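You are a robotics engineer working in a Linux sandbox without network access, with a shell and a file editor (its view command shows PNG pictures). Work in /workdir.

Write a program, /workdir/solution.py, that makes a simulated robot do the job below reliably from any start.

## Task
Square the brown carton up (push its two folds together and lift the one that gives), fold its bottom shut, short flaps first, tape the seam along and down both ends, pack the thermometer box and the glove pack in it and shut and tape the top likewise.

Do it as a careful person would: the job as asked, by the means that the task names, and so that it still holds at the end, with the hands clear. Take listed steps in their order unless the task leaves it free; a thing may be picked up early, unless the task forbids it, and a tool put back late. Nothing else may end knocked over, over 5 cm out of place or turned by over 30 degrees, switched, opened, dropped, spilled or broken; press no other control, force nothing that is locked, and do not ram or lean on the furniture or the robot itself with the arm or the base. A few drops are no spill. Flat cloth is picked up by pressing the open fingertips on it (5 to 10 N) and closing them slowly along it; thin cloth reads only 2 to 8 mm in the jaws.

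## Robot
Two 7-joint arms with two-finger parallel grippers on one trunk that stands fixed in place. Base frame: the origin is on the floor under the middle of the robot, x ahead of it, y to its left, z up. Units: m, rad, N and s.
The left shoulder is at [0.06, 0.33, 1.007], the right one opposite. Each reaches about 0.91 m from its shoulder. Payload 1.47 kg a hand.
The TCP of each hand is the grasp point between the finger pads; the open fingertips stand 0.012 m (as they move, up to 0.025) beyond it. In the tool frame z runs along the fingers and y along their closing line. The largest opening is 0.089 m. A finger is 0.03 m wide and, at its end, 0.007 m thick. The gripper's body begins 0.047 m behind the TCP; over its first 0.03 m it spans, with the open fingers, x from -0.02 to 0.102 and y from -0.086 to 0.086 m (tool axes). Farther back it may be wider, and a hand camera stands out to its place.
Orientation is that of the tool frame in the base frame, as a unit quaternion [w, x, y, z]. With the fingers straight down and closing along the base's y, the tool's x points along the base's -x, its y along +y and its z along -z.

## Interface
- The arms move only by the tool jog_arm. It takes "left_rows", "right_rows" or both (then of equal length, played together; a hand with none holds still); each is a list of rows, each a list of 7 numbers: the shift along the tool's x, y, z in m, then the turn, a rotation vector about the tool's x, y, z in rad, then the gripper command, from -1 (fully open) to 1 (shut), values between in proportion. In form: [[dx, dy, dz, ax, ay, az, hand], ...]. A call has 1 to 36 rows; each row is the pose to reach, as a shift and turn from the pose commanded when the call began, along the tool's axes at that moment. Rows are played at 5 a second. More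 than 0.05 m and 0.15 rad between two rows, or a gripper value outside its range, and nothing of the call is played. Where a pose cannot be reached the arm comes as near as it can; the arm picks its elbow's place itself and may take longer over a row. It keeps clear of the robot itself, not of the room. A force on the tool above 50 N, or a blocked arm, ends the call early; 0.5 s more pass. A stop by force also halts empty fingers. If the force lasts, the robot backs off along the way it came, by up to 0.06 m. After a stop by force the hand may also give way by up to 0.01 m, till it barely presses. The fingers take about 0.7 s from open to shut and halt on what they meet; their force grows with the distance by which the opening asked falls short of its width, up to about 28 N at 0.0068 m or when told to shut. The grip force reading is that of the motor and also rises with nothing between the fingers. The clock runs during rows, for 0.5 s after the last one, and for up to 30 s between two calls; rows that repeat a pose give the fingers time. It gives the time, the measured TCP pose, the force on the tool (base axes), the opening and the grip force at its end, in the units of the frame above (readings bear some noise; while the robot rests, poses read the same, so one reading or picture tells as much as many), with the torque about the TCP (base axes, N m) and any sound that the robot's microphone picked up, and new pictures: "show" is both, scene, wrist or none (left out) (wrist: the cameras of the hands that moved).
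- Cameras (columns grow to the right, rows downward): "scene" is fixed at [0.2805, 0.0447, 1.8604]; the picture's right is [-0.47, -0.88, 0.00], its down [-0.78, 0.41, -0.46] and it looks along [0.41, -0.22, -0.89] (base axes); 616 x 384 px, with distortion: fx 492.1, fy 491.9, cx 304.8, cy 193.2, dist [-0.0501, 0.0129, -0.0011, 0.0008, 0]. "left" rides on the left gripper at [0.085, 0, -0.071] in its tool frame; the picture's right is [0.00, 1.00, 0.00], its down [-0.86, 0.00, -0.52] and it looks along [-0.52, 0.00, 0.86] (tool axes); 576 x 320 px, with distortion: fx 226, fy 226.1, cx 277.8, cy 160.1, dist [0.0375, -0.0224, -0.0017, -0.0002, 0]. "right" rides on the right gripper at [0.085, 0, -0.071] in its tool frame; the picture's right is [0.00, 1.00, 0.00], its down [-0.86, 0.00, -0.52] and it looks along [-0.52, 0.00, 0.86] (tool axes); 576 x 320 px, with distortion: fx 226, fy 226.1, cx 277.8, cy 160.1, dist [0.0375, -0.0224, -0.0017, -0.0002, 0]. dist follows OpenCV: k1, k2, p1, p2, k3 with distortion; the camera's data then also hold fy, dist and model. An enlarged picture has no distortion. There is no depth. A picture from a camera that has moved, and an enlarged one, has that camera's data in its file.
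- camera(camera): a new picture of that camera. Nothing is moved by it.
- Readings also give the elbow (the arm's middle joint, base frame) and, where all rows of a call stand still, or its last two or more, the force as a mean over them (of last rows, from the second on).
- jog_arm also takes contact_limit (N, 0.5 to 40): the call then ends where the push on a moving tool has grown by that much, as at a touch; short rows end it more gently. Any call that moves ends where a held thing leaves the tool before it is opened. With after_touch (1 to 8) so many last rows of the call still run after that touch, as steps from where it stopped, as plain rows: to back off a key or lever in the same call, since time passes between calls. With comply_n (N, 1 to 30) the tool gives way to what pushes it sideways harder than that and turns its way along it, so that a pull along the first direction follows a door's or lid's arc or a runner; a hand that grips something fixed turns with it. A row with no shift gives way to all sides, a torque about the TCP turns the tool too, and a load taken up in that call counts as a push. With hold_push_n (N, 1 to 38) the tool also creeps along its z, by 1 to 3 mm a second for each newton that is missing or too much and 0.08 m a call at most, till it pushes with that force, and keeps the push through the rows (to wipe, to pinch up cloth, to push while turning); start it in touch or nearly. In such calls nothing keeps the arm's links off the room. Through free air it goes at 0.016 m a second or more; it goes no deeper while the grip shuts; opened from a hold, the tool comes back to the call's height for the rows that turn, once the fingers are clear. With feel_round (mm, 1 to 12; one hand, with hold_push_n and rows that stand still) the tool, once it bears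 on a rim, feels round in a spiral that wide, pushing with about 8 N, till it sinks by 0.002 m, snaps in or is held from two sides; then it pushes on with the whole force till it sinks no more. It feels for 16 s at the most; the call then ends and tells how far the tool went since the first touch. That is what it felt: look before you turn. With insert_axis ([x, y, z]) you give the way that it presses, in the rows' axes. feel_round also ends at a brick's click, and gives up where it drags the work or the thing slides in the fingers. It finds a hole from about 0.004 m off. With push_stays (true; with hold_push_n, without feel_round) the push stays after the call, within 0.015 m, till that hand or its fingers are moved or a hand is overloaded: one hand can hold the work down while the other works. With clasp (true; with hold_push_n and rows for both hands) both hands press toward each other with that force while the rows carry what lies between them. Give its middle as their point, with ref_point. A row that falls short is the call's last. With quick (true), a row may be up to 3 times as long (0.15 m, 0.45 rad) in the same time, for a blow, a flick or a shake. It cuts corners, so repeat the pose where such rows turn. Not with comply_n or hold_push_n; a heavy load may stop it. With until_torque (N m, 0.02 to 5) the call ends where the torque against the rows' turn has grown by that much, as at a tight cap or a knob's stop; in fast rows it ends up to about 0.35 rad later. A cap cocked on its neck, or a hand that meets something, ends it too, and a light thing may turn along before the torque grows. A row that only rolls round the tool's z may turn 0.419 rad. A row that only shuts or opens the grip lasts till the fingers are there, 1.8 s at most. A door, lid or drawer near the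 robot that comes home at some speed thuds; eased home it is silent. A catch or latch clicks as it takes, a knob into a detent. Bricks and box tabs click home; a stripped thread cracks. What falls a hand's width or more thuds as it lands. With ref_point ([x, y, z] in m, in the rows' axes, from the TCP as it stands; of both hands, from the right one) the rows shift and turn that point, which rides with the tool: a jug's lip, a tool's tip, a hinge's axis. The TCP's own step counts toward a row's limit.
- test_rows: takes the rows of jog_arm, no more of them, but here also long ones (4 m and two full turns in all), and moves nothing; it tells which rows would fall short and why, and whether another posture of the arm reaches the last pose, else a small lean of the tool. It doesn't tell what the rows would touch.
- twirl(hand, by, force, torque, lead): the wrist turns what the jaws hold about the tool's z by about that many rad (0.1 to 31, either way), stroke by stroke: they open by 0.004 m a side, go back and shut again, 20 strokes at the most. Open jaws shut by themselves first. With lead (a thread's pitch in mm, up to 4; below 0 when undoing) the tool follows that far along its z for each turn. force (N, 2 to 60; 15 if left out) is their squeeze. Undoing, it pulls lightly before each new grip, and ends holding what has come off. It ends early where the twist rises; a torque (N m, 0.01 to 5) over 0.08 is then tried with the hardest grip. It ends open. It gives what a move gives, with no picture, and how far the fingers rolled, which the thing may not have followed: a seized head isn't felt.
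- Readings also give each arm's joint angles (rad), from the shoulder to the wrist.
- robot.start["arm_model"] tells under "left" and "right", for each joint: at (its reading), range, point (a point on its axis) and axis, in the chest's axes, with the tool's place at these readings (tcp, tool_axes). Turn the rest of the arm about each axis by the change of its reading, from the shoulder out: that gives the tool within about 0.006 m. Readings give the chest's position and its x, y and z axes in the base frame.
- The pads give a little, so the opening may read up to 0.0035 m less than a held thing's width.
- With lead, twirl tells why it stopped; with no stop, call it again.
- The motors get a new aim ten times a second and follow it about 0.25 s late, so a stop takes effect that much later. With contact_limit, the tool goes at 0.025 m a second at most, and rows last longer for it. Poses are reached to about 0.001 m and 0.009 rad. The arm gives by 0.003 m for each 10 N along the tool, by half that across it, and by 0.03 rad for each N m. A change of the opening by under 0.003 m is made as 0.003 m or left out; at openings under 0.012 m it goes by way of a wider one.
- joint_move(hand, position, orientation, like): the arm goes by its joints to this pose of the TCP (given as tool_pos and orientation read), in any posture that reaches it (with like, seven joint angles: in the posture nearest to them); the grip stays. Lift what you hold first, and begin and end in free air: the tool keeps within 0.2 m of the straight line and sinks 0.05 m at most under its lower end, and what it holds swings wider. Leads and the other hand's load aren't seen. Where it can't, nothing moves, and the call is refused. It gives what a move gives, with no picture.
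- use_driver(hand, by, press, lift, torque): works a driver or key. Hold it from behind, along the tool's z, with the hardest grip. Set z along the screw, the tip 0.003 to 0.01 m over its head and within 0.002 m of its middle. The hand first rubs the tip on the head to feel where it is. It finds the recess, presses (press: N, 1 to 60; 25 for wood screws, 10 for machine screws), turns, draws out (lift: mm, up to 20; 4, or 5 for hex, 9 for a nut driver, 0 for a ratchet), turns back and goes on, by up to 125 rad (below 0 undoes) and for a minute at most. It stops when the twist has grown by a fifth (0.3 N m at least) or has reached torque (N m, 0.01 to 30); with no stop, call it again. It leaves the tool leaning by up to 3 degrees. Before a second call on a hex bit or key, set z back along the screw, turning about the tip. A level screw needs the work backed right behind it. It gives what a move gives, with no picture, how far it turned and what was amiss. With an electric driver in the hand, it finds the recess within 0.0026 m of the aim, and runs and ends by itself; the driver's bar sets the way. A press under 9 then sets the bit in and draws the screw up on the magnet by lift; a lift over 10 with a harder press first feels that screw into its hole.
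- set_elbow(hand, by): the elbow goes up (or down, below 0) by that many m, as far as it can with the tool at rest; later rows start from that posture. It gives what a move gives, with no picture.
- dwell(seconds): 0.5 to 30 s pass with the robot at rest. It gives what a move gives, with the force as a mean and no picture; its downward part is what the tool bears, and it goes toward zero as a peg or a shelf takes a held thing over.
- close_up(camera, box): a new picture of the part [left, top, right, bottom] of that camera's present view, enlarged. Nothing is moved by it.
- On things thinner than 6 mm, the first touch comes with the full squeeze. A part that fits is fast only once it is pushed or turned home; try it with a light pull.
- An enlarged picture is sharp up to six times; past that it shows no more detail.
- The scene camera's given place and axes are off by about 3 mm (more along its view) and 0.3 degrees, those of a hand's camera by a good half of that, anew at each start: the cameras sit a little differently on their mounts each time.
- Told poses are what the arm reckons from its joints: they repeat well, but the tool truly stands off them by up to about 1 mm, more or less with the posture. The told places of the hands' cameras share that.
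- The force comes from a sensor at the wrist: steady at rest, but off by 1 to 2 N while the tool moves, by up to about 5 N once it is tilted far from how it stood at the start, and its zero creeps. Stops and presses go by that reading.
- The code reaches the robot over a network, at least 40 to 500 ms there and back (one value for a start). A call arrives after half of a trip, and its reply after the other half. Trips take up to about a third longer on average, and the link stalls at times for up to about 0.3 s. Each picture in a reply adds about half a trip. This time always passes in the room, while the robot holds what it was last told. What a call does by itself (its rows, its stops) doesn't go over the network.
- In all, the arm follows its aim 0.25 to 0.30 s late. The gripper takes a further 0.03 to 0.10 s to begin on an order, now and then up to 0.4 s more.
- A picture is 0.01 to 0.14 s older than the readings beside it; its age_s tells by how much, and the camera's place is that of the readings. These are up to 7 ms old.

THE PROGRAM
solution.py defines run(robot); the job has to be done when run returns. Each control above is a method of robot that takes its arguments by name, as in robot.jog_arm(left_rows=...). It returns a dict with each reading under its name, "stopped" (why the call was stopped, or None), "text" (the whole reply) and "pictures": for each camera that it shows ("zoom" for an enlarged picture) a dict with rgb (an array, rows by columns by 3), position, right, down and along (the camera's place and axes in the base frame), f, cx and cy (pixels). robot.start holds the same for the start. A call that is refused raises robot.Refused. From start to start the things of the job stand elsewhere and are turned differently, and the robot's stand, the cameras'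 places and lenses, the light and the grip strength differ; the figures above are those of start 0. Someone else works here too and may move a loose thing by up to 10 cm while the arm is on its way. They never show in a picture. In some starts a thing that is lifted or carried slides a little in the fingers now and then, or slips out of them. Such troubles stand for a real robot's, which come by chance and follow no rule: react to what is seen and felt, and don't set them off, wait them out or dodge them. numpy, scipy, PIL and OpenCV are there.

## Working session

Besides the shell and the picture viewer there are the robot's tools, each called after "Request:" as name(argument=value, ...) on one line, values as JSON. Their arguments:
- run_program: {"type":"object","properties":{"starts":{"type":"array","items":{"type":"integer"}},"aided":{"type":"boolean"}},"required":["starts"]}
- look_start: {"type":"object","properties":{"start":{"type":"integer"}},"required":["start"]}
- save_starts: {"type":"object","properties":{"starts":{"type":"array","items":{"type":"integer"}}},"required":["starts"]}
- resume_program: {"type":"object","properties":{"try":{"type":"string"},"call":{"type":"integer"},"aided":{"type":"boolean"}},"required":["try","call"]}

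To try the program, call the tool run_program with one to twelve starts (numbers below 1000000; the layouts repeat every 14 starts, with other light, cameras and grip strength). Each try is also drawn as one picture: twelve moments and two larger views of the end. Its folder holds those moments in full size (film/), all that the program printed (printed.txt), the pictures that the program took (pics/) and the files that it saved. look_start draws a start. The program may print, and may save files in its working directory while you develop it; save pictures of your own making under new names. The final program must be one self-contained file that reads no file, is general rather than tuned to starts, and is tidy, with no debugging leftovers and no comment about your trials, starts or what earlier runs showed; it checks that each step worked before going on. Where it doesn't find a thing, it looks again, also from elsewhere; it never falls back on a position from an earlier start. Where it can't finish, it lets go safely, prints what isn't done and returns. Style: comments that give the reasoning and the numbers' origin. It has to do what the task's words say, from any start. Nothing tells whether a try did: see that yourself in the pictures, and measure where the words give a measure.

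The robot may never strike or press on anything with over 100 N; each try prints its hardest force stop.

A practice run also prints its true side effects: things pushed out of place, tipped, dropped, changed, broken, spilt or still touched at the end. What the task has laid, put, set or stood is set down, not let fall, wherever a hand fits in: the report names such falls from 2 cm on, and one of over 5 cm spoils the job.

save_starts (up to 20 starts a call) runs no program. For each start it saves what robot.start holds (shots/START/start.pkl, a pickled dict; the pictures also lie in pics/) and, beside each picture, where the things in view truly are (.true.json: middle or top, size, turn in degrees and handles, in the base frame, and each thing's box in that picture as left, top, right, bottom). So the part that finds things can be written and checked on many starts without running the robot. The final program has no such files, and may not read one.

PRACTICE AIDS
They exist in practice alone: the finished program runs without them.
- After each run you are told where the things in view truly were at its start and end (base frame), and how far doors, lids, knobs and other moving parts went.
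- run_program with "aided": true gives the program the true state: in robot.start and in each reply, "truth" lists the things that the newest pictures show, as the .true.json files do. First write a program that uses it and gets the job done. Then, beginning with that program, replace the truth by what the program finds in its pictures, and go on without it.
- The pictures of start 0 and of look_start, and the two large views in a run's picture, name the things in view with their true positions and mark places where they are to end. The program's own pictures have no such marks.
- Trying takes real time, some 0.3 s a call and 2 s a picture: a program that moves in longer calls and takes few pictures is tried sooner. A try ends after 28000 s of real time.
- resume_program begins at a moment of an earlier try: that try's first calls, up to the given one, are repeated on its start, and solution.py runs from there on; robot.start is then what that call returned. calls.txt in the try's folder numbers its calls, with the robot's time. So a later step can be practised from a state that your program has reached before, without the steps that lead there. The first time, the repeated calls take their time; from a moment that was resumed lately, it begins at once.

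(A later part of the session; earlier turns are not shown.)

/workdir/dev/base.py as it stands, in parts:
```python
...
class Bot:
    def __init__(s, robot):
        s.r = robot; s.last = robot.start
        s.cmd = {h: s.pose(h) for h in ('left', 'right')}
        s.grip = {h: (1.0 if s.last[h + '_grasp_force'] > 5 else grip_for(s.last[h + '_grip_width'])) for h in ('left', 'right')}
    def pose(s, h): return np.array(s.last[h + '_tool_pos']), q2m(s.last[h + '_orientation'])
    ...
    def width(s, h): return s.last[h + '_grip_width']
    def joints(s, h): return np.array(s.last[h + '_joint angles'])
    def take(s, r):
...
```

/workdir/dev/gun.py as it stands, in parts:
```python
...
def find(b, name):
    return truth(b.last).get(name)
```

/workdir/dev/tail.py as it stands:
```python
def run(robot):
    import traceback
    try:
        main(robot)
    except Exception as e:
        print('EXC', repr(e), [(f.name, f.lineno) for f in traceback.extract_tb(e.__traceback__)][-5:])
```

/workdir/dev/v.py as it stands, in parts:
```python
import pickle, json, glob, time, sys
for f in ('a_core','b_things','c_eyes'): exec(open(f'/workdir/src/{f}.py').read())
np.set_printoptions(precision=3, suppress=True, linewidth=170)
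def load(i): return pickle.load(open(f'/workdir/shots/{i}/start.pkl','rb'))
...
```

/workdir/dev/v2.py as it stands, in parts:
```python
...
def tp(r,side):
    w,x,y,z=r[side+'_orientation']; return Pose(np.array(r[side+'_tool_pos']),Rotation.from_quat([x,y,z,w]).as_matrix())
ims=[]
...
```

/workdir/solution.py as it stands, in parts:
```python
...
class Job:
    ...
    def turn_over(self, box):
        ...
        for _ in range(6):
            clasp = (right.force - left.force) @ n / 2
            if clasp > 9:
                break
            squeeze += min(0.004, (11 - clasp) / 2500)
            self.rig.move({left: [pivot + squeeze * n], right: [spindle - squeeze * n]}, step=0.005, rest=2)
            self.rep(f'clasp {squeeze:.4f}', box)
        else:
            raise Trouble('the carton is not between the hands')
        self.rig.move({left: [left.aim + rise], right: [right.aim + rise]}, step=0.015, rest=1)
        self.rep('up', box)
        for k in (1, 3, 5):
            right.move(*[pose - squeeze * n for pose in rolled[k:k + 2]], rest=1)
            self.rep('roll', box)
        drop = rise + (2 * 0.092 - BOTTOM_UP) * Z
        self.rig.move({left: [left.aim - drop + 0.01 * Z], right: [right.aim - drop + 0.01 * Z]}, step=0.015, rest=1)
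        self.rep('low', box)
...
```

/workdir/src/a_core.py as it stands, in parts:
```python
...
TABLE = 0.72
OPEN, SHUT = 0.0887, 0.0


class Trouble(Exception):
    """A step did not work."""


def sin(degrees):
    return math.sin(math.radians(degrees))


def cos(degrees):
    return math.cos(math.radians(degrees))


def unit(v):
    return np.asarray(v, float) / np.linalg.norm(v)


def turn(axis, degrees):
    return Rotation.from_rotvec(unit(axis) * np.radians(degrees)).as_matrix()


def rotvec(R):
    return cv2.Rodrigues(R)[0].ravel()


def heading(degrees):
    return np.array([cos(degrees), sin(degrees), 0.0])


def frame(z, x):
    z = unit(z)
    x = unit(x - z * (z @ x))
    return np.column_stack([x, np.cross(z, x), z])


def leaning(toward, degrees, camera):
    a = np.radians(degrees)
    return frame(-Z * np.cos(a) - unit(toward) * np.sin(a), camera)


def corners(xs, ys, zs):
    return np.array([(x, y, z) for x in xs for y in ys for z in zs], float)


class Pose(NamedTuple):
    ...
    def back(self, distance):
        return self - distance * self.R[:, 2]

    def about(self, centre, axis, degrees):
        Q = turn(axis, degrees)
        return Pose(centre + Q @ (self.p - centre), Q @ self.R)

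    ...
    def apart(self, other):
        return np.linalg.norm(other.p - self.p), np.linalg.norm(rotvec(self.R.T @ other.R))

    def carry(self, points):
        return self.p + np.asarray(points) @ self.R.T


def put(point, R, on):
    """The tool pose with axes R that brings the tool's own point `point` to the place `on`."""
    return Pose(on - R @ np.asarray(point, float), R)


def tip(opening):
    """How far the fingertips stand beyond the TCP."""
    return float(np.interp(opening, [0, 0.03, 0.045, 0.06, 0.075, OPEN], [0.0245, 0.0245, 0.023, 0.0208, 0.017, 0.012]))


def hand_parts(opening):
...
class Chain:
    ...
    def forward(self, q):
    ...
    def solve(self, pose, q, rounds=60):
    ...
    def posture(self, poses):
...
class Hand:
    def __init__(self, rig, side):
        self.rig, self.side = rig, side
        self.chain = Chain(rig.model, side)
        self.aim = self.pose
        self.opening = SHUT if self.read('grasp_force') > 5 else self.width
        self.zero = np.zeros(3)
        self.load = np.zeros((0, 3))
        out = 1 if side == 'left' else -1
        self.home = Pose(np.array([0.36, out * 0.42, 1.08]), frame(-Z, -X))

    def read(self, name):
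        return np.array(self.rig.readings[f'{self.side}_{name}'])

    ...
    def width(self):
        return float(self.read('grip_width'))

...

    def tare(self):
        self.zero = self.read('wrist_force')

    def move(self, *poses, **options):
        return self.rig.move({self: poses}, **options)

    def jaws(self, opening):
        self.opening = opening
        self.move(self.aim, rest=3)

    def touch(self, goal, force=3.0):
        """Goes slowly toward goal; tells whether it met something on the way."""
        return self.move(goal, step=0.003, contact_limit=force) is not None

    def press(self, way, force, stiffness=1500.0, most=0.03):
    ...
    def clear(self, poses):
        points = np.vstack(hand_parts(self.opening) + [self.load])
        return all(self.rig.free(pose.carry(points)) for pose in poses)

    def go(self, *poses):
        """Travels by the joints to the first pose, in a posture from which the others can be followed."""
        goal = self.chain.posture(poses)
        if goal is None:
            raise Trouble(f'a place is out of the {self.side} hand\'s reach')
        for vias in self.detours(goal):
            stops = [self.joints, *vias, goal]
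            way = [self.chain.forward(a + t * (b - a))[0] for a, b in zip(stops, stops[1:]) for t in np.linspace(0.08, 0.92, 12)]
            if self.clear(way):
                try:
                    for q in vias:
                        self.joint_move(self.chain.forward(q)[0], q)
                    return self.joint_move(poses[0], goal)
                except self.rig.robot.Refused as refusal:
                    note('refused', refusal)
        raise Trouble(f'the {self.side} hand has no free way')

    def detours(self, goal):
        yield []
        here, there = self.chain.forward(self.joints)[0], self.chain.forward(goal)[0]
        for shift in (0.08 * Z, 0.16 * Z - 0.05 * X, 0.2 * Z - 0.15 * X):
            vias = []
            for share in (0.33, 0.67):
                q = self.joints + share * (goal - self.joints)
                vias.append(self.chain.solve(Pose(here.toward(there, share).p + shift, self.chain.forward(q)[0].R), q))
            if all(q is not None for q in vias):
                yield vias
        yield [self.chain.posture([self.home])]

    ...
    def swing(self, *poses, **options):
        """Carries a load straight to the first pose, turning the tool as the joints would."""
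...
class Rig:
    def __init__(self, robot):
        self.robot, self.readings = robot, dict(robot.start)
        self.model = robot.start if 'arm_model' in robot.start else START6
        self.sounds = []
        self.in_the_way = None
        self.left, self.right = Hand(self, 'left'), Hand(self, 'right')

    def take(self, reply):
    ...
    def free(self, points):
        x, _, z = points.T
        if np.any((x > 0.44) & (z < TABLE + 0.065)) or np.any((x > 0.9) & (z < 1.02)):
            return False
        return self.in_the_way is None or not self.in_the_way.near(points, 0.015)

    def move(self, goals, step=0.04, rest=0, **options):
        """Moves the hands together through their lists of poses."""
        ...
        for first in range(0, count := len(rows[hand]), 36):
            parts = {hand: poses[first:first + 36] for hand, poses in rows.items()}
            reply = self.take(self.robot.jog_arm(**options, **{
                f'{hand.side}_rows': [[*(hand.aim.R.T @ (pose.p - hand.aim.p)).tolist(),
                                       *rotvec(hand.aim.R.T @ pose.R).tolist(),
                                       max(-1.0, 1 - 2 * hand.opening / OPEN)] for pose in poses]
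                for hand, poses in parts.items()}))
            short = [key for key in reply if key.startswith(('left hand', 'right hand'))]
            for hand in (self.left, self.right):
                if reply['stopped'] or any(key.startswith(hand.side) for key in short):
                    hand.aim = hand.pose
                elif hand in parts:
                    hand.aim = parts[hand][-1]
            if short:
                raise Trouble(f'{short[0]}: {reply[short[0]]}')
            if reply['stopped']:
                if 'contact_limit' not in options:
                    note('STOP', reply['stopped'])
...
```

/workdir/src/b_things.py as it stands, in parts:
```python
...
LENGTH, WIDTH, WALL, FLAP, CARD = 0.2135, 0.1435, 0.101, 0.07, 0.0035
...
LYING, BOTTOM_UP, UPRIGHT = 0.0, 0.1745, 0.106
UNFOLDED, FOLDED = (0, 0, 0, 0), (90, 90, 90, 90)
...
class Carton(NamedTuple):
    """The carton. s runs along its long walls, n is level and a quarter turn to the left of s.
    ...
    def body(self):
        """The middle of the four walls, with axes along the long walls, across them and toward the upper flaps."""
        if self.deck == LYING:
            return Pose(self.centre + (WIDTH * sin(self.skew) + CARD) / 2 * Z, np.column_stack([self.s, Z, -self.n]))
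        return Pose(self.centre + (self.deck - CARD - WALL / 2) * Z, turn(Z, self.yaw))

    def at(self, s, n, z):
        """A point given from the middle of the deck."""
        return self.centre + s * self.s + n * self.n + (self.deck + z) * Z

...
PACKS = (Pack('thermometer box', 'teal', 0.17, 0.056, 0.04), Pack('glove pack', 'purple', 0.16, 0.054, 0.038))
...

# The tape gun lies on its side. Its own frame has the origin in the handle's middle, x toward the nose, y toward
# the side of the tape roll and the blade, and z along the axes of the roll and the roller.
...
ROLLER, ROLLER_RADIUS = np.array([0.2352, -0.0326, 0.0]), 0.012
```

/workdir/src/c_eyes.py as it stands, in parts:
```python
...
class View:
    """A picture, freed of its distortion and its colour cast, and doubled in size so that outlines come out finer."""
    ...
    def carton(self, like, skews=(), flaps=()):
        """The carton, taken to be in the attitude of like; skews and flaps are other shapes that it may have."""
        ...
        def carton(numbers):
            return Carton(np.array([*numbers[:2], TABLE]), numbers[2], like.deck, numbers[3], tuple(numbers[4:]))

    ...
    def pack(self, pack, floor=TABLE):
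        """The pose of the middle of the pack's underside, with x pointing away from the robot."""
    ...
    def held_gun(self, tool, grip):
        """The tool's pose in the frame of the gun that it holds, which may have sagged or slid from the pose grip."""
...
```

```bash
cd /workdir/src; cat >> c_eyes.py <<'E'


class Eyes:
    """Looks for things with a hand's camera from up to three sides, and last with the fixed camera."""

    def __init__(self, rig):
        self.rig = rig

    def view(self, camera):
        picture = self.rig.take(self.rig.robot.camera(camera=camera))['pictures'][camera]
        return View(picture, [part for hand in self.rig.hands if hand.side != camera for part in hand.arm_parts()])

    def seek(self, name, hand, place, find):
        """What find makes of the first view of the place in which it finds anything."""
        hand.opening = OPEN
        for side, slant in ((180, 24), (140, 30), (220, 30)):
            # The camera looks 31 degrees off the fingers; 8 more put the place in the half that they leave free.
            eye = place + 0.45 * (sin(slant) * heading(side) + cos(slant) * Z)
            try:
                hand.go(put(CAMERA, leaning(heading(side), slant - 23, heading(side)), eye))
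            except NoWay:
                continue
            if (found := find(self.view(hand.side))) is not None:
                return found
        self.rig.park()
        if (found := find(self.view('scene'))) is None:
            raise Trouble(f'the {name} is not to be seen')
        return found
E
python3 - <<'E'
s=open('a_core.py').read()
s=s.replace('''    """A step did not work."""
''','''    """A step did not work."""


class NoWay(Trouble):
    """A hand cannot get to a place; it has not been harmed by trying."""
''')
s=s.replace("raise Trouble(f'a place is out","raise NoWay(f'a place is out").replace("raise Trouble(f'the {self.side} hand has no free way')","raise NoWay(f'the {self.side} hand has no free way')")
s=s.replace("OPEN, SHUT = 0.0887, 0.0\n","OPEN, SHUT = 0.0887, 0.0\nCAMERA = np.array([0.085, 0, -0.071])  # in the tool frame\n")
s=s.replace('''    def tare(self):''','''    def arm_parts(self):
        """Convex parts that hold the whole arm."""
        joints, thick = self.chain.forward(self.joints)[1], corners(*[(-0.06, 0.06)] * 3)
        return ([np.vstack([a + thick, b + thick]) for a, b in zip(joints, joints[1:])] +
                [self.pose.carry(part) for part in hand_parts(self.width)])

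    def tare(self):''')
s=s.replace('''        goal = self.chain.posture(poses)
        if goal is None:
            raise NoWay(f'a place is out of the {self.side} hand\\'s reach')
        for vias''','''        goal = self.chain.posture(poses)
        if goal is None:
            raise NoWay(f'a place is out of the {self.side} hand\\'s reach')
        self.rise()
        for vias''')
s=s.replace('''    def detours(self, goal):''','''    def rise(self):
        """Goes straight up till the hand is clear of the things on the table, and sets the jaws."""
        height = next((height for height in np.arange(0, 0.2, 0.01) if self.clear([self.aim + height * Z])), 0.2)
        if height or abs(self.width - self.opening) > 0.005:
            self.move(self.aim + height * Z, rest=2)

    def park(self):
        if np.linalg.norm(self.aim.p - self.home.p) > 0.02:
            self.go(self.home)

    def detours(self, goal):''')
s=s.replace('''        self.left, self.right = Hand(self, 'left'), Hand(self, 'right')
''','''        self.hands = self.left, self.right = Hand(self, 'left'), Hand(self, 'right')

    def park(self):
        for hand in self.hands:
            hand.park()

    def tare(self):
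        for hand in self.hands:
            hand.tare()
''')
s=s.replace("for hand in (self.left, self.right):\n                if reply","for hand in self.hands:\n                if reply")
s=s.replace("self.in_the_way = None","self.carton = None").replace("return self.in_the_way is None or not self.in_the_way.near(points, 0.015)","return self.carton is None or not self.carton.near(points, 0.015)")
s=s.replace("        self.load = np.zeros((0, 3))\n","").replace("hand_parts(self.opening) + [self.load]","hand_parts(self.opening)")
open('a_core.py','w').write(s)
E
cat > d_job.py <<'E'


# ------------------------------------------------------------------------------------------------------------
# The job
# ------------------------------------------------------------------------------------------------------------

GUN_GRIP = Pose(np.array([0.045, 0, 0.005]), frame((sin(46), 0, -cos(46)), X))


class Job:
    def __init__(self, robot):
        self.rig = Rig(robot)
        self.left, self.right = self.rig.hands
        self.eyes = Eyes(self.rig)
        self.edge = None

    @property
    def box(self):
        return self.rig.carton

    @box.setter
    def box(self, carton):
        self.rig.carton = carton

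    @property
    def work(self):
        return self.box._replace(centre=np.array([max(0.61, self.edge + 0.10), -0.19, TABLE]), yaw=150)

    def find_carton(self, **other_shapes):
        like = self.box
        self.left.park()
        self.box = self.eyes.seek('carton', self.right, like.body.p, lambda view: view.carton(like, **other_shapes))
        return self.box

    def survey(self):
        self.box = Carton(np.array([0.65, -0.25, TABLE]), -90, LYING, 2)
        self.left.park()
        self.edge = self.eyes.seek('table', self.right, self.box.centre - 0.05 * X, View.table_edge)

    def open_carton(self):
        for shift in (0, 0, 0.001, -0.001, 0.0005, None):
            box = self.find_carton(skews=(45,))
            if box.skew > 30:
                return
            if shift is None:
                raise Trouble('the folds do not give')
            goal = box._replace(centre=np.array([max(0.605, self.edge + 0.07), -0.27, TABLE]), yaw=-90)
            if np.linalg.norm(box.centre - goal.centre) > 0.025 or abs(box.yaw - goal.yaw) > 7:
                self.drag(box, goal)
            else:
                self.push_folds(box, shift)

    def drag(self, box, goal):
        right = self.right
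        start, end = (put((0, 0, tip(OPEN)), frame(-Z, -flat.n), flat.centre + 2 * CARD * Z) for flat in (box, goal))
        right.go(start + 0.08 * Z, start, end)
        right.move(start + 0.008 * Z, rest=2)
        right.tare()
        right.press(-Z, 12, 2200)
        right.move(end + right.aim.p - start.p, step=0.008, rest=1)
        self.box = goal

    def push_folds(self, box, shift):
        left, right, s = self.left, self.right, box.s
        left.opening = right.opening = 0.045
        span = LENGTH + WIDTH - 2 * CARD
        lead = (-0.016, 0, tip(0.045))
        stop = put(lead, leaning(-s, 5, -s), box.centre - span / 2 * s + 0.0035 * Z)
        push = put(lead, leaning(s, 13, s), box.centre + span / 2 * s + (0.0092 + shift) * Z)

        def lifted(angle, overlap):
            return push + (WIDTH - CARD) * ((cos(angle) - 1) * s + (sin(angle) - sin(2)) * Z) - overlap / 2 * s

        left.go(stop - 0.012 * s + 0.08 * Z, stop, stop + 0.2 * Z)
        right.go(push + 0.012 * s + 0.08 * Z, push, lifted(76, 0.012))
        for height, step in ((0.02, 0.04), (0, 0.01)):
            self.rig.move({left: [stop - 0.012 * s + height * Z], right: [push + 0.012 * s + height * Z]}, step=step, rest=1)
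        self.rig.tare()
        self.rig.move({left: [stop + 0.003 * s], right: [push - 0.003 * s]}, step=0.003, rest=2)
        self.rig.move({left: [stop + 0.006 * s + 0.006 * Z, stop + 0.014 * s + 0.006 * Z],
                       right: [lifted(4.5, 0.012), lifted(4.5, 0.028)]}, step=0.002, rest=2)
        for angle, overlap in ((10, 0.028), (20, 0.028), (30, 0.024), (45, 0.018), (60, 0.013), (76, 0.012)):
            self.rig.move({left: [stop + overlap / 2 * s + 0.003 * Z], right: [lifted(angle, overlap)]}, step=0.008, rest=1)
            if not 3 < right.force @ s < 26:
                break
        self.rig.move({left: [left.aim - 0.004 * s], right: [lifted(min(angle, 60), 0.008), lifted(min(angle, 45), 0)]}, step=0.01)
        self.rig.move({left: [left.aim - 0.02 * s], right: [right.aim + 0.03 * s]}, step=0.01)
        self.rig.move({left: [left.aim + 0.16 * Z], right: [right.aim + 0.08 * Z]})
        self.box = box._replace(skew=47, centre=box.centre - WIDTH / 2 * (1 - cos(47)) * s)

    @staticmethod
    def pinching(box, side):
        """The pose for pinching the upper long flap on the left (-1) or right (1)."""
        along, lean = (0.03, 35) if side > 0 else (0.015, 40)
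        hinge = side * WIDTH / 2 * heading(box.skew) + WALL / 2 * Z
        pose = Pose(hinge + along * X + 0.045 * Z, leaning(X, lean, -X)).about(hinge, side * X, box.flaps[1 + side])
        return Pose(box.body.carry(pose.p), box.body.R @ pose.R)

    def pinch(self, goals):
        self.rig.move({hand: [pose.back(0.07), pose] for hand, pose in goals.items()}, step=0.02)
        for hand in goals:
            hand.jaws(SHUT)
        if not all(0.002 < hand.width < 0.006 for hand in goals):
            raise Trouble('no flap is between the fingers')

    def unpinch(self, *hands):
        for hand in hands:
            hand.jaws(0.035)
        self.rig.move({hand: [hand.aim.back(0.08)] for hand in hands}, step=0.02)

    def stand_carton(self):
        right, box = self.right, self.find_carton()
        standing = self.work._replace(deck=BOTTOM_UP)
        grip, goal = self.pinching(box, 1), self.pinching(standing, 1)
        right.opening = 0.035
        right.go(grip.back(0.1) + 0.1 * Z, grip.back(0.07), grip, grip + 0.25 * Z)
        self.pinch({right: grip})
        right.move(grip + 0.25 * Z, step=0.03)
        right.swing(goal + 0.12 * Z, goal)
        right.move(goal + 0.025 * Z, step=0.02, rest=2)
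        right.touch(goal - 0.01 * Z)
        self.unpinch(right)
        self.box = standing

    def set_square(self):
        for _ in range(5):
            box, work = self.find_carton(), self.work
            if abs(box.skew - 90) < 8 and np.linalg.norm(box.centre - work.centre) < 0.015 and abs(box.yaw - work.yaw) < 5:
                return
            way = [box, work]
            if abs(box.skew - 90) >= 8:
                way += [work._replace(skew=skew) for skew in (*np.linspace(box.skew, 138, 8), 120, 100, 86)]
            paths = {hand: [self.pinching(shape, side) for shape in way] for hand, side in ((self.right, 1), (self.left, -1))}
            for hand, path in paths.items():
                hand.opening = 0.045
                hand.go(path[0].back(0.09) + 0.02 * Z, *path)
            self.pinch({hand: path[0] for hand, path in paths.items()})
            self.rig.tare()
            for k in range(len(way)):
                self.rig.move({hand: [path[k] + 0.008 * Z] for hand, path in paths.items()}, step=0.01, rest=1)
            self.rig.move({hand: path[-1:] for hand, path in paths.items()}, step=0.004)
            self.box = way[-1]
            self.unpinch(*paths)
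        raise Trouble('the carton does not stay square')

    def shut(self):
        box = self.box
        self.fold_short_flaps(box)
        self.fold_long_flaps(box)
        self.box = box._replace(flaps=FOLDED)
        grip = self.fetch_gun()
        held = self.tape(box)
        self.left.park()
        self.return_gun(grip, held)

    def fold_short_flaps(self, box):
        left, right, s, n = self.left, self.right, box.s, box.n

        def near(x, z):
            return put((0, 0, tip(SHUT)), leaning(s, 55, -n), box.at(LENGTH / 2 - x, 0.024, z - 0.005))

        def far(x, z):
            return put((0, -OPEN / 2, tip(OPEN)), frame(-Z, n), box.at(x - LENGTH / 2, 0.024, z - 0.005))

        left.opening, right.opening = SHUT, OPEN
        right.go(far(-0.02, 0.1), far(-0.02, 0.05), far(0.06, 0))
        left.go(near(-0.05, 0.09), near(-0.03, 0.05), near(0.03, 0))
        self.rig.move({left: [near(-0.026, 0.05)], right: [far(-0.02, 0.05)]}, step=0.02, rest=2)
        self.rig.tare()
        self.rig.move({left: [near(*w) for w in ((-0.006, 0.05), (0.01, 0.045), (0.025, 0.034))],
                       right: [far(*w) for w in ((0.0, 0.048), (0.015, 0.042), (0.03, 0.03))]}, step=0.008, rest=1)
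        left.move(near(0.032, 0.018), near(0.033, 0.0), step=0.008, rest=1)
        right.move(far(0.042, 0.016), far(0.054, 0.005), far(0.06, -0.006), step=0.008, rest=1)
        left.move(near(0.02, 0.02), near(-0.05, 0.09), step=0.015, rest=1)

    def fold_long_flaps(self, box):
        left, right, s, n = self.left, self.right, box.s, box.n
        hinge = box.at(0, -WIDTH / 2, -0.001)

        def pinch(angle):
            return Pose(hinge + 0.085 * s + 0.047 * Z, leaning(s, 70, s)).about(hinge, -s, angle)

        def push(x, z):
            R = leaning(n - 0.7 * s, 25, n)
            return put((0, 0, tip(SHUT)), frame(R[:, 2], np.cross(s, R[:, 2])), box.at(-0.03, WIDTH / 2 - x, z))

        def hold(across, z):
            return put((0.016, 0, tip(0.04)), leaning(s, 30, s), box.at(0.07, across, z))

        arc = [pinch(a) for a in np.linspace(box.flaps[0], 70, 9)]
        left.opening = 0.04
        left.go(arc[0].back(0.08), *arc)
        self.pinch({left: arc[0]})
        left.move(*arc[1:], step=0.008, rest=1)
        right.move(right.aim + 0.05 * Z, step=0.015)
        right.opening = SHUT
        right.move(right.aim + 0.05 * Z, push(-0.06, 0.11), push(-0.055, 0.055), rest=1)
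        right.tare()
        right.move(*[push(*w) for w in ((-0.02, 0.055), (-0.005, 0.052), (0.01, 0.044), (0.02, 0.034), (0.03, 0.022),
                                        (0.038, 0.012), (0.042, 0.006))], step=0.008, rest=1)
        left.move(pinch(55), pinch(40), step=0.008)
        left.jaws(0.025)
        left.move(left.aim.back(0.07), step=0.02)
        left.opening = 0.04
        left.move(hold(-0.03, 0.085) + 0.04 * s, hold(-0.022, 0.065), rest=2)
        left.tare()
        left.move(hold(-0.016, 0.04), hold(-0.008, 0.02), hold(0, 0.002), step=0.008, rest=2)
        left.press(-Z, 14)
        right.move(push(0.03, 0.03), push(-0.03, 0.1), step=0.015)

    def take(self, hand, name, place, find, grip_for, opening, width):
        """Finds a thing, looks at it again from above and grips it. Gives the pose in which it lay."""
        lies = self.eyes.seek(name, hand, place, find)
        for _ in range(5):
            grip = grip_for(lies)
            hand.opening = opening
            hand.go(grip + 0.11 * Z, grip)
            seen = find(self.eyes.view(hand.side))
            if seen is None:
                lies = self.eyes.seek(name, hand, lies.p, find)
                continue
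            (distance, angle), lies = lies.apart(seen), seen
            if distance > 0.025 or angle > 0.2:
                continue
            grip = grip_for(lies)
            hand.move(grip + 0.045 * Z, step=0.02, rest=1)
            if not hand.touch(grip, 8):
                hand.jaws(SHUT)
                if abs(hand.width - width) < 0.005:
                    return lies
                hand.jaws(opening)
            hand.move(grip + 0.11 * Z, step=0.02)
        raise Trouble(f'the {name} is not to be gripped')

    def fetch_gun(self):
        lies = self.take(self.right, 'tape gun', np.array([0.72, -0.58, TABLE]), View.gun,
                         lambda lies: Pose(lies.carry(GUN_GRIP.p), lies.R @ GUN_GRIP.R), 0.06, 0.022)
        self.right.move(self.right.aim + 0.15 * Z, step=0.02, rest=2)
        return lies

    def return_gun(self, lies, held):
        right, grip = self.right, Pose(lies.carry(held.p), lies.R @ held.R)
        right.swing(grip + 0.15 * Z, grip)
        right.move(grip + 0.025 * Z, step=0.02, rest=1)
        right.touch(grip - 0.01 * Z, 3.5)
        right.jaws(0.05)
        right.move(grip + 0.15 * Z, step=0.03)

    def tape(self, box):
        left, right, s, n = self.left, self.right, box.s, box.n
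        held = GUN_GRIP
        end = (LENGTH + CARD) / 2 + ROLLER_RADIUS
        depth = 0.052 if box.deck == BOTTOM_UP else 0.034

        def gun(x, z, tilt):
            nose = -s * cos(tilt) - Z * sin(tilt)
            axes = np.column_stack([nose, np.cross(n, nose), n])
            return Pose(box.at(x, 0, z) + axes @ (held.p - ROLLER), axes @ held.R)

        left.press(-Z, 14)
        start = gun(-end - 0.02, -depth, 88)
        right.swing(start + 0.15 * n + 0.03 * Z, start, gun(-end, 0.012, 88), gun(0, 0.012, 88), gun(end, 0.012, 42), gun(end, -0.056, 42))
        held = self.eyes.view('right').held_gun(right.pose, held)
        if held is None:
            raise Trouble('the tape gun is not in the hand')
        right.move(gun(-end - 0.02, -depth, 88), step=0.025)
        right.move(gun(-end - 0.008, -depth, 88), step=0.005, rest=2)
        right.tare()
        right.press(s, 5.5, 750)
        first = (right.aim.p - gun(0, 0, 88).p) @ s
        right.move(gun(first, -0.004, 88), step=0.004, rest=2)
        right.move(gun(first - 0.006, 0.004, 88), gun(first - 0.004, 0.016, 88), gun(first + 0.012, 0.016, 88), step=0.005, rest=2)
        right.press(-Z, 8)
        top = (right.aim.p - gun(0, 0, 88).p) @ Z
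        right.move(gun(0.0, top, 88), step=0.008)
        out = unit(0.8 * s - n)
        side = put((0.016, 0, tip(SHUT)), leaning(out, 35, out), box.at(0.04, -0.06, 0))
        left.move(left.aim + 0.025 * Z, step=0.008)
        left.opening = SHUT
        left.move(left.aim + 0.05 * Z + 0.03 * s)
        left.go(side + 0.07 * Z + 0.03 * out, side)
        left.move(side + 0.015 * Z, rest=2)
        left.tare()
        left.move(side - 0.004 * Z, step=0.004, rest=2)
        left.press(-Z, 18, 2200)
        last = first + 2 * (end - 0.007)
        right.move(gun(0.03, top, 80), gun(0.06, top, 60), gun(0.09, top, 42), gun(last - 0.008, top, 42), step=0.006, rest=2)
        right.move(gun(last + 0.004, top + 0.003, 42), gun(last + 0.016, top, 42), gun(last + 0.016, -0.008, 42), step=0.005, rest=2)
        right.tare()
        right.press(-s, 5.5, 750)
        last = (right.aim.p - gun(0, 0, 42).p) @ s
        right.move(gun(last, -0.053, 42), step=0.005, rest=1)
        right.move(gun(last + 0.003, -0.053, 56), step=0.004, rest=1)
        right.move(gun(end + 0.025, -0.05, 56), step=0.008)
        right.move(gun(end + 0.03, 0.05, 70), gun(0.05, 0.06, 88) + 0.1 * n)
        left.move(side + 0.03 * Z, side + 0.07 * Z + 0.06 * out, step=0.015)
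        return held

    def turn_over(self):
        box = self.find_carton()
        left, right, s, n = self.left, self.right, box.s, box.n
        axis = box.centre + 0.092 * Z
        spindle = put((0, 0, tip(0.02)), frame(-n, s), axis + (WIDTH + CARD) / 2 * n)
        pivot = put((-0.016, 0, tip(SHUT)), frame(0.72 * n - 0.38 * s - 0.58 * Z, -n), axis - (WIDTH + CARD) / 2 * n)
        rise = 0.085 * Z
        rolled = [(spindle + rise).about(axis + rise, n, a) for a in np.linspace(0, 180, 7)]
        right.opening, left.opening = 0.02, SHUT
        right.go(spindle + 0.05 * n + 0.08 * Z, spindle, *rolled, rolled[-1] - rise)
        left.go(pivot - 0.04 * n + 0.08 * Z, pivot, pivot + rise)
        self.rig.move({left: [pivot - 0.02 * n], right: [spindle + 0.02 * n]}, rest=2)
        self.rig.tare()
        squeeze = 0.0
        for _ in range(6):
            clasp = (right.force - left.force) @ n / 2
            if clasp > 9:
                break
            squeeze += min(0.004, (11 - clasp) / 2500)
            self.rig.move({left: [pivot + squeeze * n], right: [spindle - squeeze * n]}, step=0.005, rest=2)
        else:
            raise Trouble('the carton is not between the hands')
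        self.rig.move({left: [left.aim + rise], right: [right.aim + rise]}, step=0.015, rest=1)
        right.move(*[pose - squeeze * n for pose in rolled[1:]], rest=1)
        drop = rise + (2 * 0.092 - BOTTOM_UP) * Z
        self.rig.move({left: [left.aim - drop + 0.01 * Z], right: [right.aim - drop + 0.01 * Z]}, step=0.015, rest=1)
        self.rig.move({left: [left.aim - 0.011 * Z], right: [right.aim - 0.011 * Z]}, step=0.003, rest=1)
        self.rig.move({left: [left.aim - 0.03 * n], right: [right.aim + 0.03 * n]}, step=0.006)
        self.rig.move({left: [left.aim - 0.02 * n + 0.1 * Z], right: [right.aim + 0.03 * n + 0.1 * Z]})
        self.box = box._replace(deck=UPRIGHT, flaps=UNFOLDED)

    def spread_flaps(self):
        box = self.box
        left, right, s, n = self.left, self.right, box.s, box.n

        def finger(side, x, z):
            R = leaning(side * n + (0.9 * s if side < 0 else 0 * s), 27 if side < 0 else 17, side * n)
            return put((0.016, 0, tip(SHUT)), R, box.at(0, side * (WIDTH / 2 + x), z))

        way = ((-0.022, 0.048), (0.0, 0.047), (0.017, 0.043), (0.032, 0.035), (0.043, 0.026))
        left.opening = right.opening = SHUT
        for hand, side in ((right, 1), (left, -1)):
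            hand.go(finger(side, -0.022, 0.11) + 0.04 * side * n, *[finger(side, *w) for w in way])
        self.rig.move({left: [finger(-1, -0.022, 0.1), finger(-1, *way[0])], right: [finger(1, -0.022, 0.1), finger(1, *way[0])]}, step=0.02, rest=2)
        self.rig.move({left: [finger(-1, *w) for w in way[1:]], right: [finger(1, *w) for w in way[1:]]}, step=0.008, rest=1)
        self.rig.move({left: [finger(-1, 0.01, 0.06), finger(-1, 0.02, 0.12)], right: [finger(1, 0.01, 0.06), finger(1, 0.02, 0.12)]}, step=0.015, rest=1)
        self.box = box._replace(flaps=(-20, 0, -20, 0))

    def put_in(self, pack, floor, gap):
        box = self.find_carton()
        self.right.park()
        left, s = self.left, box.s
        fingertip, hold = (0, 0, tip(pack.width)), (pack.height - 0.01) * Z

        def grip_for(lies):
            return put(fingertip, leaning(-lies.R[:, 0], 26, lies.R[:, 0]), lies.p + hold)

        self.take(left, pack.name, np.array([0.68, 0.07, TABLE]), lambda view: view.pack(pack), grip_for, 0.078, pack.width)
        inside = put(fingertip, leaning(s, 26, -s), box.centre - 0.005 * s + floor * Z + hold)
        above = inside + (UPRIGHT + FLAP + 0.02 - floor) * Z
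        left.move(left.aim + 0.06 * Z, step=0.02)
        left.move(Pose(np.array([min(left.aim.p[0], 0.68), left.aim.p[1], above.p[2]]), left.aim.R), above, step=0.025, rest=2)
        left.tare()
        left.move(inside + gap * Z, step=0.008, rest=2)
        left.jaws(pack.width + 0.006)
        left.move(inside + 0.032 * Z, step=0.008)
        left.jaws(0.02)
        left.move(above, step=0.02)
        left.jaws(OPEN)
        lies = self.eyes.view('left').pack(pack, TABLE + floor)
        if lies is None or np.linalg.norm((lies.p - box.centre)[:2]) > 0.04:
            raise Trouble(f'the {pack.name} is not seen in the carton')

    def steps(self):
        return [('survey', self.survey), ('open', self.open_carton), ('stand', self.stand_carton), ('square', self.set_square),
                ('bottom', self.shut), ('turn', self.turn_over), ('place', self.set_square), ('spread', self.spread_flaps),
                ('pack1', lambda: self.put_in(PACKS[0], 0.007, 0.011)), ('pack2', lambda: self.put_in(PACKS[1], 0.047, 0)),
                ('place2', self.set_square), ('top', self.shut), ('check', self.find_carton), ('park', self.rig.park)]
E
cat > ../dev/inst.py <<'E'


# ---- development instrumentation (not part of the final program)
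import traceback, sys, pickle
LOG = open('log.txt', 'w'); CALLS = [0]
def fmt(w): return np.array2string(np.round(np.asarray(w, float), 3), separator=' ', suppress_small=True, max_line_width=200) if isinstance(w, (float, np.ndarray, tuple, list)) else str(w)
def log(*words): print(*[fmt(w) for w in words], file=LOG, flush=True)
def note(*words): log('NOTE', *words); print(*[fmt(w) for w in words])
def T_(rig): return {t['name'].replace('brown carton ', ''): t for t in rig.readings.get('truth') or []}
def state(rig):
    T = T_(rig); out = ''
    for n, t in sorted(T.items()):
        if 'now' in t and abs(t['now']) > 1.5 and 'wall' not in n:
            out += ''.join(w[0] if w not in ('bottom', 'top') else w[0].upper() for w in n.split()[:2]) + '%.0f ' % t['now']
    sk = [T[n]['now'] for n in ('left wall', 'right wall') if n in T] + [180 - T[n]['now'] for n in ('back wall',) if n in T]
    if sk: out += 'sk%.0f ' % sk[0]
    if 'brown carton' in T:
        t = T['brown carton']; c = np.array(t['centre'])
        if 'back wall' in T: c = (c + T['back wall']['centre']) / 2
        out += f"{'C' if 'back wall' in T else 'F'}{fmt(c)} y{t['yaw']:.0f} t{t['tilt']}"
    return out
def where():
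    f = sys._getframe(2); out = []
    while f:
        if isinstance(f.f_locals.get('self'), Job): out.append(f'{f.f_code.co_name}:{f.f_lineno}')
        f = f.f_back
    return out[0] if out else '-'
_take = Rig.take
def take(self, reply):
    r = _take(self, reply); CALLS[0] += 1
    if not reply.get('pictures'):
        A = np.eye(3) if self.carton is None else np.array([self.carton.s, self.carton.n, Z])
        log(CALLS[0], where(), *[np.round(A @ h.force).astype(int).tolist().__repr__().replace(' ', '') + f'{h.width*1000:.0f}' for h in self.hands], state(self), reply.get('heard') or '', ('STOP ' + reply['stopped'][:50]) if reply['stopped'] else '')
    return r
Rig.take = take
_view = Eyes.view; LAST = {}; LOOKS = []
def view(self, camera):
    v = _view(self, camera); LAST['rig'] = self.rig; LAST['n'] = LAST.get('n', 0) + 1; LAST['cam'] = camera
    return v
Eyes.view = view
def wrap(name):
    orig = getattr(View, name)
    def f(self, *a, **k):
        self.quality = (9, 9, 9); r = orig(self, *a, **k); rig = LAST['rig']; T = T_(rig); out = [r]
        if isinstance(r, Carton): out = [r.centre[:2], 'y%.1f sk%.0f' % (r.yaw, r.skew), np.round(r.flaps).astype(int).tolist().__repr__(), '|', state(rig)]
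        elif name == 'held_gun' and r is not None: out = [r.p - GUN_GRIP.p, 'rot%.1f' % np.degrees(rotvec(r.R @ GUN_GRIP.R.T))[1]]
        elif isinstance(r, Pose):
            t = T.get(a[0].name if name == 'pack' else 'red tape gun'); out = [r.p, 'y%.1f' % np.degrees(np.arctan2(r.R[1, 0], r.R[0, 0])), '|', t and t.get('handles', t['centre']), t and t['yaw']]
        log(CALLS[0], 'SEE', LAST['n'], LAST['cam'], name, *out, 'q', np.round(self.quality, 2))
        LOOKS.append((LAST['n'], LAST['cam'], name, [tuple(x) if isinstance(x, tuple) else x for x in a], k, list(T.values()), {h.side: h.arm_parts() for h in rig.hands}))
        pickle.dump(LOOKS, open('looks.pkl', 'wb'))
        return r
    setattr(View, name, f)
for _n in ('carton', 'pack', 'gun', 'held_gun', 'table_edge'): wrap(_n)
E
cat > t1.py <<'E'
def main(robot):
    j=Job(robot)
    for name,step in j.steps():
        step(); note(name,CALLS[0],'rips',j.rig.sounds.count('rip'),[s for s in j.rig.sounds if s!='rip'],state(j.rig)); j.rig.sounds=[]
E
cat > mk.sh <<'E'
#!/bin/bash
cd /workdir/src; cat a_core.py b_things.py c_eyes.py d_job.py ../dev/inst.py "$@" ../dev/s6.py ../dev/tail.py > /workdir/solution.py; cd /workdir/tmp; python3 -c "exec(open('/workdir/solution.py').read())"
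E
./mk.sh t1.py; head -c 600 ../dev/s6.py; head -5 ../runs/048_start4/calls.txt; ls ../runs/048_start4/pics | head -5
```

```text
START6={'arm_model': {'left': {'at': [0.50423, -0.08465, 0.02391, 1.9806, 0.00017, 1.24233, -2.6166], 'range': [[-3.05433, 3.05433], [-2.02458, 2.05949], [-3.05433, 3.05433], [-0.05236, 3.15905], [-3.05433, 3.05433], [-1.65806, 3.10669], [-3.05433, 3.05433]], 'point': [[0.06, 0.33, 0.0], [0.06, 0.33, 0.0], [0.0383, 0.342, 0.292], [0.0835, 0.3156, 0.2964], [0.3853, 0.1397, 0.2604], [0.3853, 0.1397, 0.2604], [0.4513, 0.1014, 0.1637]], 'axis': [[0.0, 0.0, -1.0], [0.4831, 0.8756, 0.0], [0.0741, -0.0409, -0.9964], [0.5038, 0.8638, 0.002], [-0.8189, 0.4769, 0.3194], [0.5037, 0.8639, 0.0018], [-0.0031 7.1 s joint_move
2 14.2 s joint_move
3 14.6 s camera
4 22.4 s joint_move
5 22.8 s camera
000_left.json
000_left.png
000_right.json
000_right.png
000_scene.json
```

```bash
cd /workdir; cat > dev/mock.py <<'E'
import sys,pickle,time,traceback
for f in ('a_core','b_things','c_eyes','d_job'): exec(open(f'/workdir/src/{f}.py').read())
np.set_printoptions(precision=3, suppress=True, linewidth=170)
def note(*a): print(*a)
def where():
    f=sys._getframe(2)
    while f:
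        if isinstance(f.f_locals.get('self'),Job): return f'{f.f_code.co_name}:{f.f_lineno}'
        f=f.f_back
class Mock:
    class Refused(Exception): pass
    def __init__(s):
        s.start=pickle.load(open('/workdir/shots/4/start.pkl','rb')); s.ch={h:Chain(s.start,h) for h in('left','right')}
        s.q={h:np.array(s.start[h+'_joint angles']) for h in s.ch}; s.P={h:s.ch[h].forward(s.q[h])[0] for h in s.ch}; s.w={h:OPEN for h in s.ch}; s.bad={}; s.near={}
    def r(s):
        o={'stopped':None,'pictures':{}}
        for h in s.ch:
            x,y,z,w=Rotation.from_matrix(s.P[h].R).as_quat(); o.update({h+'_tool_pos':s.P[h].p,h+'_orientation':[w,x,y,z],h+'_joint angles':s.q[h],h+'_grip_width':max(s.w[h],.0035)})
        return o
    def joint_move(s,hand,position,orientation,like):
        w,x,y,z=orientation; s.P[hand]=Pose(np.array(position),Rotation.from_quat([x,y,z,w]).as_matrix()); s.q[hand]=np.array(like); return s.r()
    def jog_arm(s,**k):
        for h in s.ch:
            P0=s.P[h]
            for row in k.get(h+'_rows',[]):
                P=Pose(P0.carry(row[:3]),P0.R@cv2.Rodrigues(np.array(row[3:6]))[0]); q=s.ch[h].solve(P,s.q[h])
                if q is None: s.bad.setdefault(where()+h[0],P.p)
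                else: s.q[h]=q
                s.P[h]=P; s.w[h]=(1-row[6])/2*OPEN
        return s.r()
Hand.press=lambda s,way,f,*a: s.move(s.aim+.004*way)
Hand.touch=lambda s,g,f=3: s.move(g) and False
def trial(x,y,yaw,edge,packs=(((.79,-.027),3),((.76,.149),-15)),gun=((.75,-.67),32)):
    m=Mock(); j=Job(m); Job.work=property(lambda s:s.box._replace(centre=np.array([x,y,TABLE]),yaw=yaw)); res=[]
    class V:
        def table_edge(s): return edge
        def carton(s,like,**k): return like
        def pack(s,p,floor=TABLE):
            c,a=packs[PACKS.index(p)]; return Pose(np.array([*c,TABLE]),turn(Z,a)) if floor==TABLE else Pose(j.box.centre,np.eye(3))
        def gun(s): return Pose(np.array([*gun[0],.749]),turn(Z,gun[1]))
        def held_gun(s,t,g): return g
    global View; View=V; j.eyes.view=lambda c:V()
    Hand.width=property(lambda s:(lambda w,f: w if w>.004 else f.f_locals['width'] if f.f_code.co_name=='take' else w)(float(s.read('grip_width')),sys._getframe(1)))
    def force(s):
        n=sys._getframe(1).f_code.co_name
        return 12*j.box.s if n=='push_folds' else (10 if s.side=='right' else -10)*j.box.n if n=='turn_over' else np.zeros(3)
    Hand.force=property(force)
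    k=[0]; fc=j.find_carton
    def find(**o):
        if sys._getframe(1).f_code.co_name=='set_square' and abs(j.box.skew-90)<8 and j.box.deck==UPRIGHT and not k[0]: k[0]=1; j.box=j.box._replace(centre=j.box.centre+[.02,-.01,0])
        return fc(**o)
    j.find_carton=find
    for name,step in j.steps():
        try: step()
        except Trouble as e:
            res.append((name,str(e)[:40],[f'{f.name}:{f.lineno}' for f in traceback.extract_tb(e.__traceback__)][1:-1][-2:]))
            if name in('survey','open','stand','square','turn'): break
    print((x,y,yaw,edge),res,m.bad,flush=True)
if __name__=='__main__':
    for a in eval(sys.argv[1]): t=time.time(); trial(*a); print(round(time.time()-t),'s')
E
timeout 550 python3 dev/mock.py "[(.61,-.19,150,.49),(.64,-.19,150,.54)]"
```

```text
(0.61, -0.19, 150, 0.49) [] {'fold_long_flaps:205l': array([ 0.562, -0.137,  0.919]), 'fold_long_flaps:207l': array([ 0.561, -0.138,  0.913])}
16 s
(0.64, -0.19, 150, 0.54) [] {'fold_long_flaps:205l': array([ 0.577, -0.124,  0.929]), 'fold_long_flaps:207l': array([ 0.591, -0.138,  0.913]), 'fold_long_flaps:208l': array([ 0.581, -0.156,  0.852]), 'tape:260l': array([ 0.581, -0.156,  0.848]), 'tape:278l': array([ 0.581, -0.156,  0.855]), 'tape:280l': array([ 0.568, -0.149,  0.898]), 'return_gun:243r': array([ 0.622, -0.363,  1.034])}
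14 s
```

```bash
cd /workdir; sed -n '205p;207p;243p' src/d_job.py; sed -i "s/s.bad.setdefault(where()+h\[0\],P.p)/s.bad.setdefault(where()+h[0],s.q[h].round(1))/" dev/mock.py; (timeout 550 python3 dev/mock.py "[(.61,-.17,150,.49),(.61,-.19,143,.49),(.61,-.19,157,.49),(.60,-.19,150,.49)]" & timeout 550 python3 dev/mock.py "[(.63,-.16,150,.54),(.63,-.18,143,.54),(.63,-.18,157,.54)]"; wait)
```

```text
        left.move(hold(-0.03, 0.085) + 0.04 * s, hold(-0.022, 0.065), rest=2)
        left.move(hold(-0.016, 0.04), hold(-0.008, 0.02), hold(0, 0.002), step=0.008, rest=2)
        right.swing(grip + 0.15 * Z, grip)
(0.61, -0.17, 150, 0.49) [] {}
(0.63, -0.16, 150, 0.54) [] {'return_gun:243r': array([-1.4, -0.7,  1.3,  2.5,  3. ,  0.8, -0.4])}
12 s
(0.63, -0.18, 143, 0.54) [] {'fold_long_flaps:205l': array([ 0.5,  1. ,  0.8,  0.6,  2.4, -1.2,  0.3]), 'fold_long_flaps:207l': array([ 0.5,  1. ,  0.8,  0.6,  2.4, -1.2,  0.3]), 'fold_long_flaps:208l': array([ 0.5,  1. ,  0.8,  0.6,  2.4, -1.2,  0.3]), 'tape:260l': array([ 0.5,  1. ,  0.8,  0.6,  2.4, -1.2,  0.3]), 'tape:278l': array([ 0.5,  1. ,  0.8,  0.6,  2.4, -1.2,  0.3]), 'tape:280l': array([ 0.5,  1. ,  0.8,  0.6,  2.4, -1.2,  0.3]), 'turn_over:327l': array([0.2, 1.3, 0.1, 0.5, 0.9, 1.3, 0.7])}
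12 s
(0.61, -0.19, 143, 0.49) [] {'fold_long_flaps:205l': array([ 0.5,  0.9,  0.8,  0.8,  2.4, -1.2,  0.4]), 'fold_long_flaps:207l': array([ 0.5,  0.9,  0.8,  0.8,  2.4, -1.2,  0.4]), 'fold_long_flaps:208l': array([ 0.5,  0.9,  0.8,  0.8,  2.4, -1.2,  0.4]), 'tape:260l': array([ 0.5,  0.9,  0.8,  0.8,  2.4, -1.2,  0.4]), 'tape:278l': array([ 0.5,  0.9,  0.8,  0.8,  2.4, -1.2,  0.4]), 'tape:280l': array([ 0.5,  0.9,  0.8,  0.8,  2.4, -1.2,  0.4])}
12 s
(0.63, -0.18, 157, 0.54) [] {}
13 s
14 s
(0.61, -0.19, 157, 0.49) [] {}
12 s
(0.6, -0.19, 150, 0.49) [] {}
11 s
```

```bash
cd /workdir; python3 - <<'E'
s=open('src/d_job.py').read()
s=s.replace("""        left.move(hold(-0.03, 0.085) + 0.04 * s, hold(-0.022, 0.065), rest=2)
""","""        self.box = box._replace(flaps=(40, 90, 90, 90))
        left.go(hold(-0.03, 0.085) + 0.04 * s, hold(0, 0))
        left.move(hold(-0.022, 0.065), rest=2)
""")
s=s.replace("max(0.61, self.edge + 0.10), -0.19, TABLE]), yaw=150)","max(0.605, self.edge + 0.095), -0.19, TABLE]), yaw=154)")
open('src/d_job.py','w').write(s)
E
(timeout 550 python3 dev/mock.py "[(.605,-.19,154,.49),(.62,-.2,150,.49)]" & timeout 550 python3 dev/mock.py "[(.635,-.19,154,.54),(.65,-.2,150,.54)]"; wait); cd src; ./mk.sh t1.py
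```

```text
(0.605, -0.19, 154, 0.49) [] {'return_gun:245r': array([-1. , -0.4,  1. ,  2.5,  3. ,  0.7, -0.7])}
(0.635, -0.19, 154, 0.54) [] {}
12 s
(0.62, -0.2, 150, 0.49) [] {'return_gun:245r': array([-1.3, -0.5,  1.2,  2.5,  3. ,  0.7, -0.6])}
13 s
13 s
(0.65, -0.2, 150, 0.54) [] {}
13 s
```

Request:
run_program(starts=[4], aided=true)

```text
start 4: the program ran to its end; ended at 145 s after 55 calls; force stops 1, the hardest at 50 N; side effects: pc carton right bottom is still touched; picture: runs/049_start4/film.png
truly, at the start (base frame, m): brown carton middle [0.687, -0.147, 0.722], turned -87.0 degrees; thermometer box middle [0.649, 0.009, 0.74], turned 4.0 degrees; brown carton inside top [0.642, -0.149, 0.793], turned -87.0 degrees; glove pack middle [0.721, 0.098, 0.739], turned 6.0 degrees; pleated filter middle [0.65, 0.25, 0.731], turned 180.0 degrees; brown carton front bottom flap middle [0.601, -0.151, 0.722], turned to 0.0 degrees (shut 90.0, open 0.0); brown carton left bottom flap middle [0.603, -0.116, 0.728], turned to 0.0 degrees (shut 90.0, open 0.0); brown carton back bottom flap middle [0.607, -0.291, 0.731], turned to 0.0 degrees (shut 90.0, open 0.0); pleated filter middle [0.65, 0.335, 0.731], turned 180.0 degrees; filter cover middle [0.745, 0.243, 0.732], turned 180.0 degrees; brown carton left wall middle [0.685, -0.112, 0.728], turned to 2.0 degrees (shut 90.0, open 0.0); brown carton back wall middle [0.694, -0.286, 0.731], turned to 178.0 degrees (shut 90.0, open 0.0); filter cover middle [0.745, 0.335, 0.732], turned 180.0 degrees
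truly, at the end (base frame, m): brown carton middle [0.683, -0.182, 0.842], turned 148.0 degrees; thermometer box middle [0.649, 0.009, 0.74], turned 4.0 degrees; brown carton inside top [0.645, -0.243, 0.886], turned 148.0 degrees; glove pack middle [0.721, 0.098, 0.739], turned 6.0 degrees; brown carton front bottom flap middle [0.682, -0.182, 0.928], turned to 1.0 degrees (shut 90.0, open 0.0); brown carton back bottom flap middle [0.541, -0.197, 0.928], turned to -1.2 degrees (shut 90.0, open 0.0); brown carton right bottom flap middle [0.523, -0.133, 0.924], turned to 1.4 degrees (shut 90.0, open 0.0); brown carton left bottom flap middle [0.701, -0.247, 0.924], turned to 0.0 degrees (shut 90.0, open 0.0); brown carton back wall middle [0.541, -0.196, 0.842], turned to 143.6 degrees (shut 90.0, open 0.0); brown carton right wall middle [0.523, -0.132, 0.841], turned to 36.4 degrees (shut 90.0, open 0.0); brown carton left wall middle [0.701, -0.247, 0.842], turned to 36.4 degrees (shut 90.0, open 0.0); brown carton right top flap middle [0.523, -0.132, 0.759], turned to -0.0 degrees (shut 90.0, open 0.0); brown carton front top flap middle [0.683, -0.183, 0.755], turned to 1.4 degrees (shut 90.0, open 0.0); brown carton back top flap middle [0.542, -0.196, 0.755], turned to 0.1 degrees (shut 90.0, open 0.0); brown carton left top flap middle [0.702, -0.247, 0.759], turned to -1.4 degrees (shut 90.0, open 0.0); carton leaflet middle [0.992, -0.091, 0.853], turned -75.0 degrees
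truly, parts that move: brown carton front bottom flap turns from 90 (shut) to 0 (open) degrees: 0 at the start, 0 to 1 on the way, 1 at the end; brown carton left bottom flap turns from 90 (shut) to 0 (open) degrees: 0 at the start, 0 to 0 on the way, 0 at the end; brown carton back bottom flap turns from 90 (shut) to 0 (open) degrees: 0 at the start, -2 to 1.9 on the way, -1.2 at the end; brown carton left wall turns from 90 (shut) to 0 (open) degrees: 2 at the start, 2 to 77.8 on the way, 36.4 at the end; brown carton back wall turns from 90 (shut) to 0 (open) degrees: 178 at the start, 102.2 to 178 on the way, 143.6 at the end; brown carton back top flap turns from 90 (shut) to 0 (open) degrees: 0 at the start, -0.5 to 0.1 on the way, 0.1 at the end; brown carton front top flap turns from 90 (shut) to 0 (open) degrees: 0 at the start, 0 to 1.5 on the way, 1.4 at the end; brown carton left top flap turns from 90 (shut) to 0 (open) degrees: 0 at the start, -1.4 to 0 on the way, -1.4 at the end
survey 3 rips 0 [] sk2 C[ 0.69  -0.216  0.726] y-87 t0
open 36 rips 0 [] sk29 C[ 0.613 -0.258  0.758] y-89 t0
stand 48 rips 0 [] sk34 C[ 0.602 -0.192  0.841] y149 t90
STOP stopped in row 6 (right hand): the force on the tool passed its limit at 50 N (the readings are from after the stop); the commanded pose is now the measured one
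EXC Trouble('stopped in row 6 (right hand): the force on the tool passed its limit at 50 N (the readings are from after the stop); the commanded pose is now the measured one') [('run', 1124), ('main', 1119), ('set_square', 820), ('pinch', 783), ('move', 360)]
```

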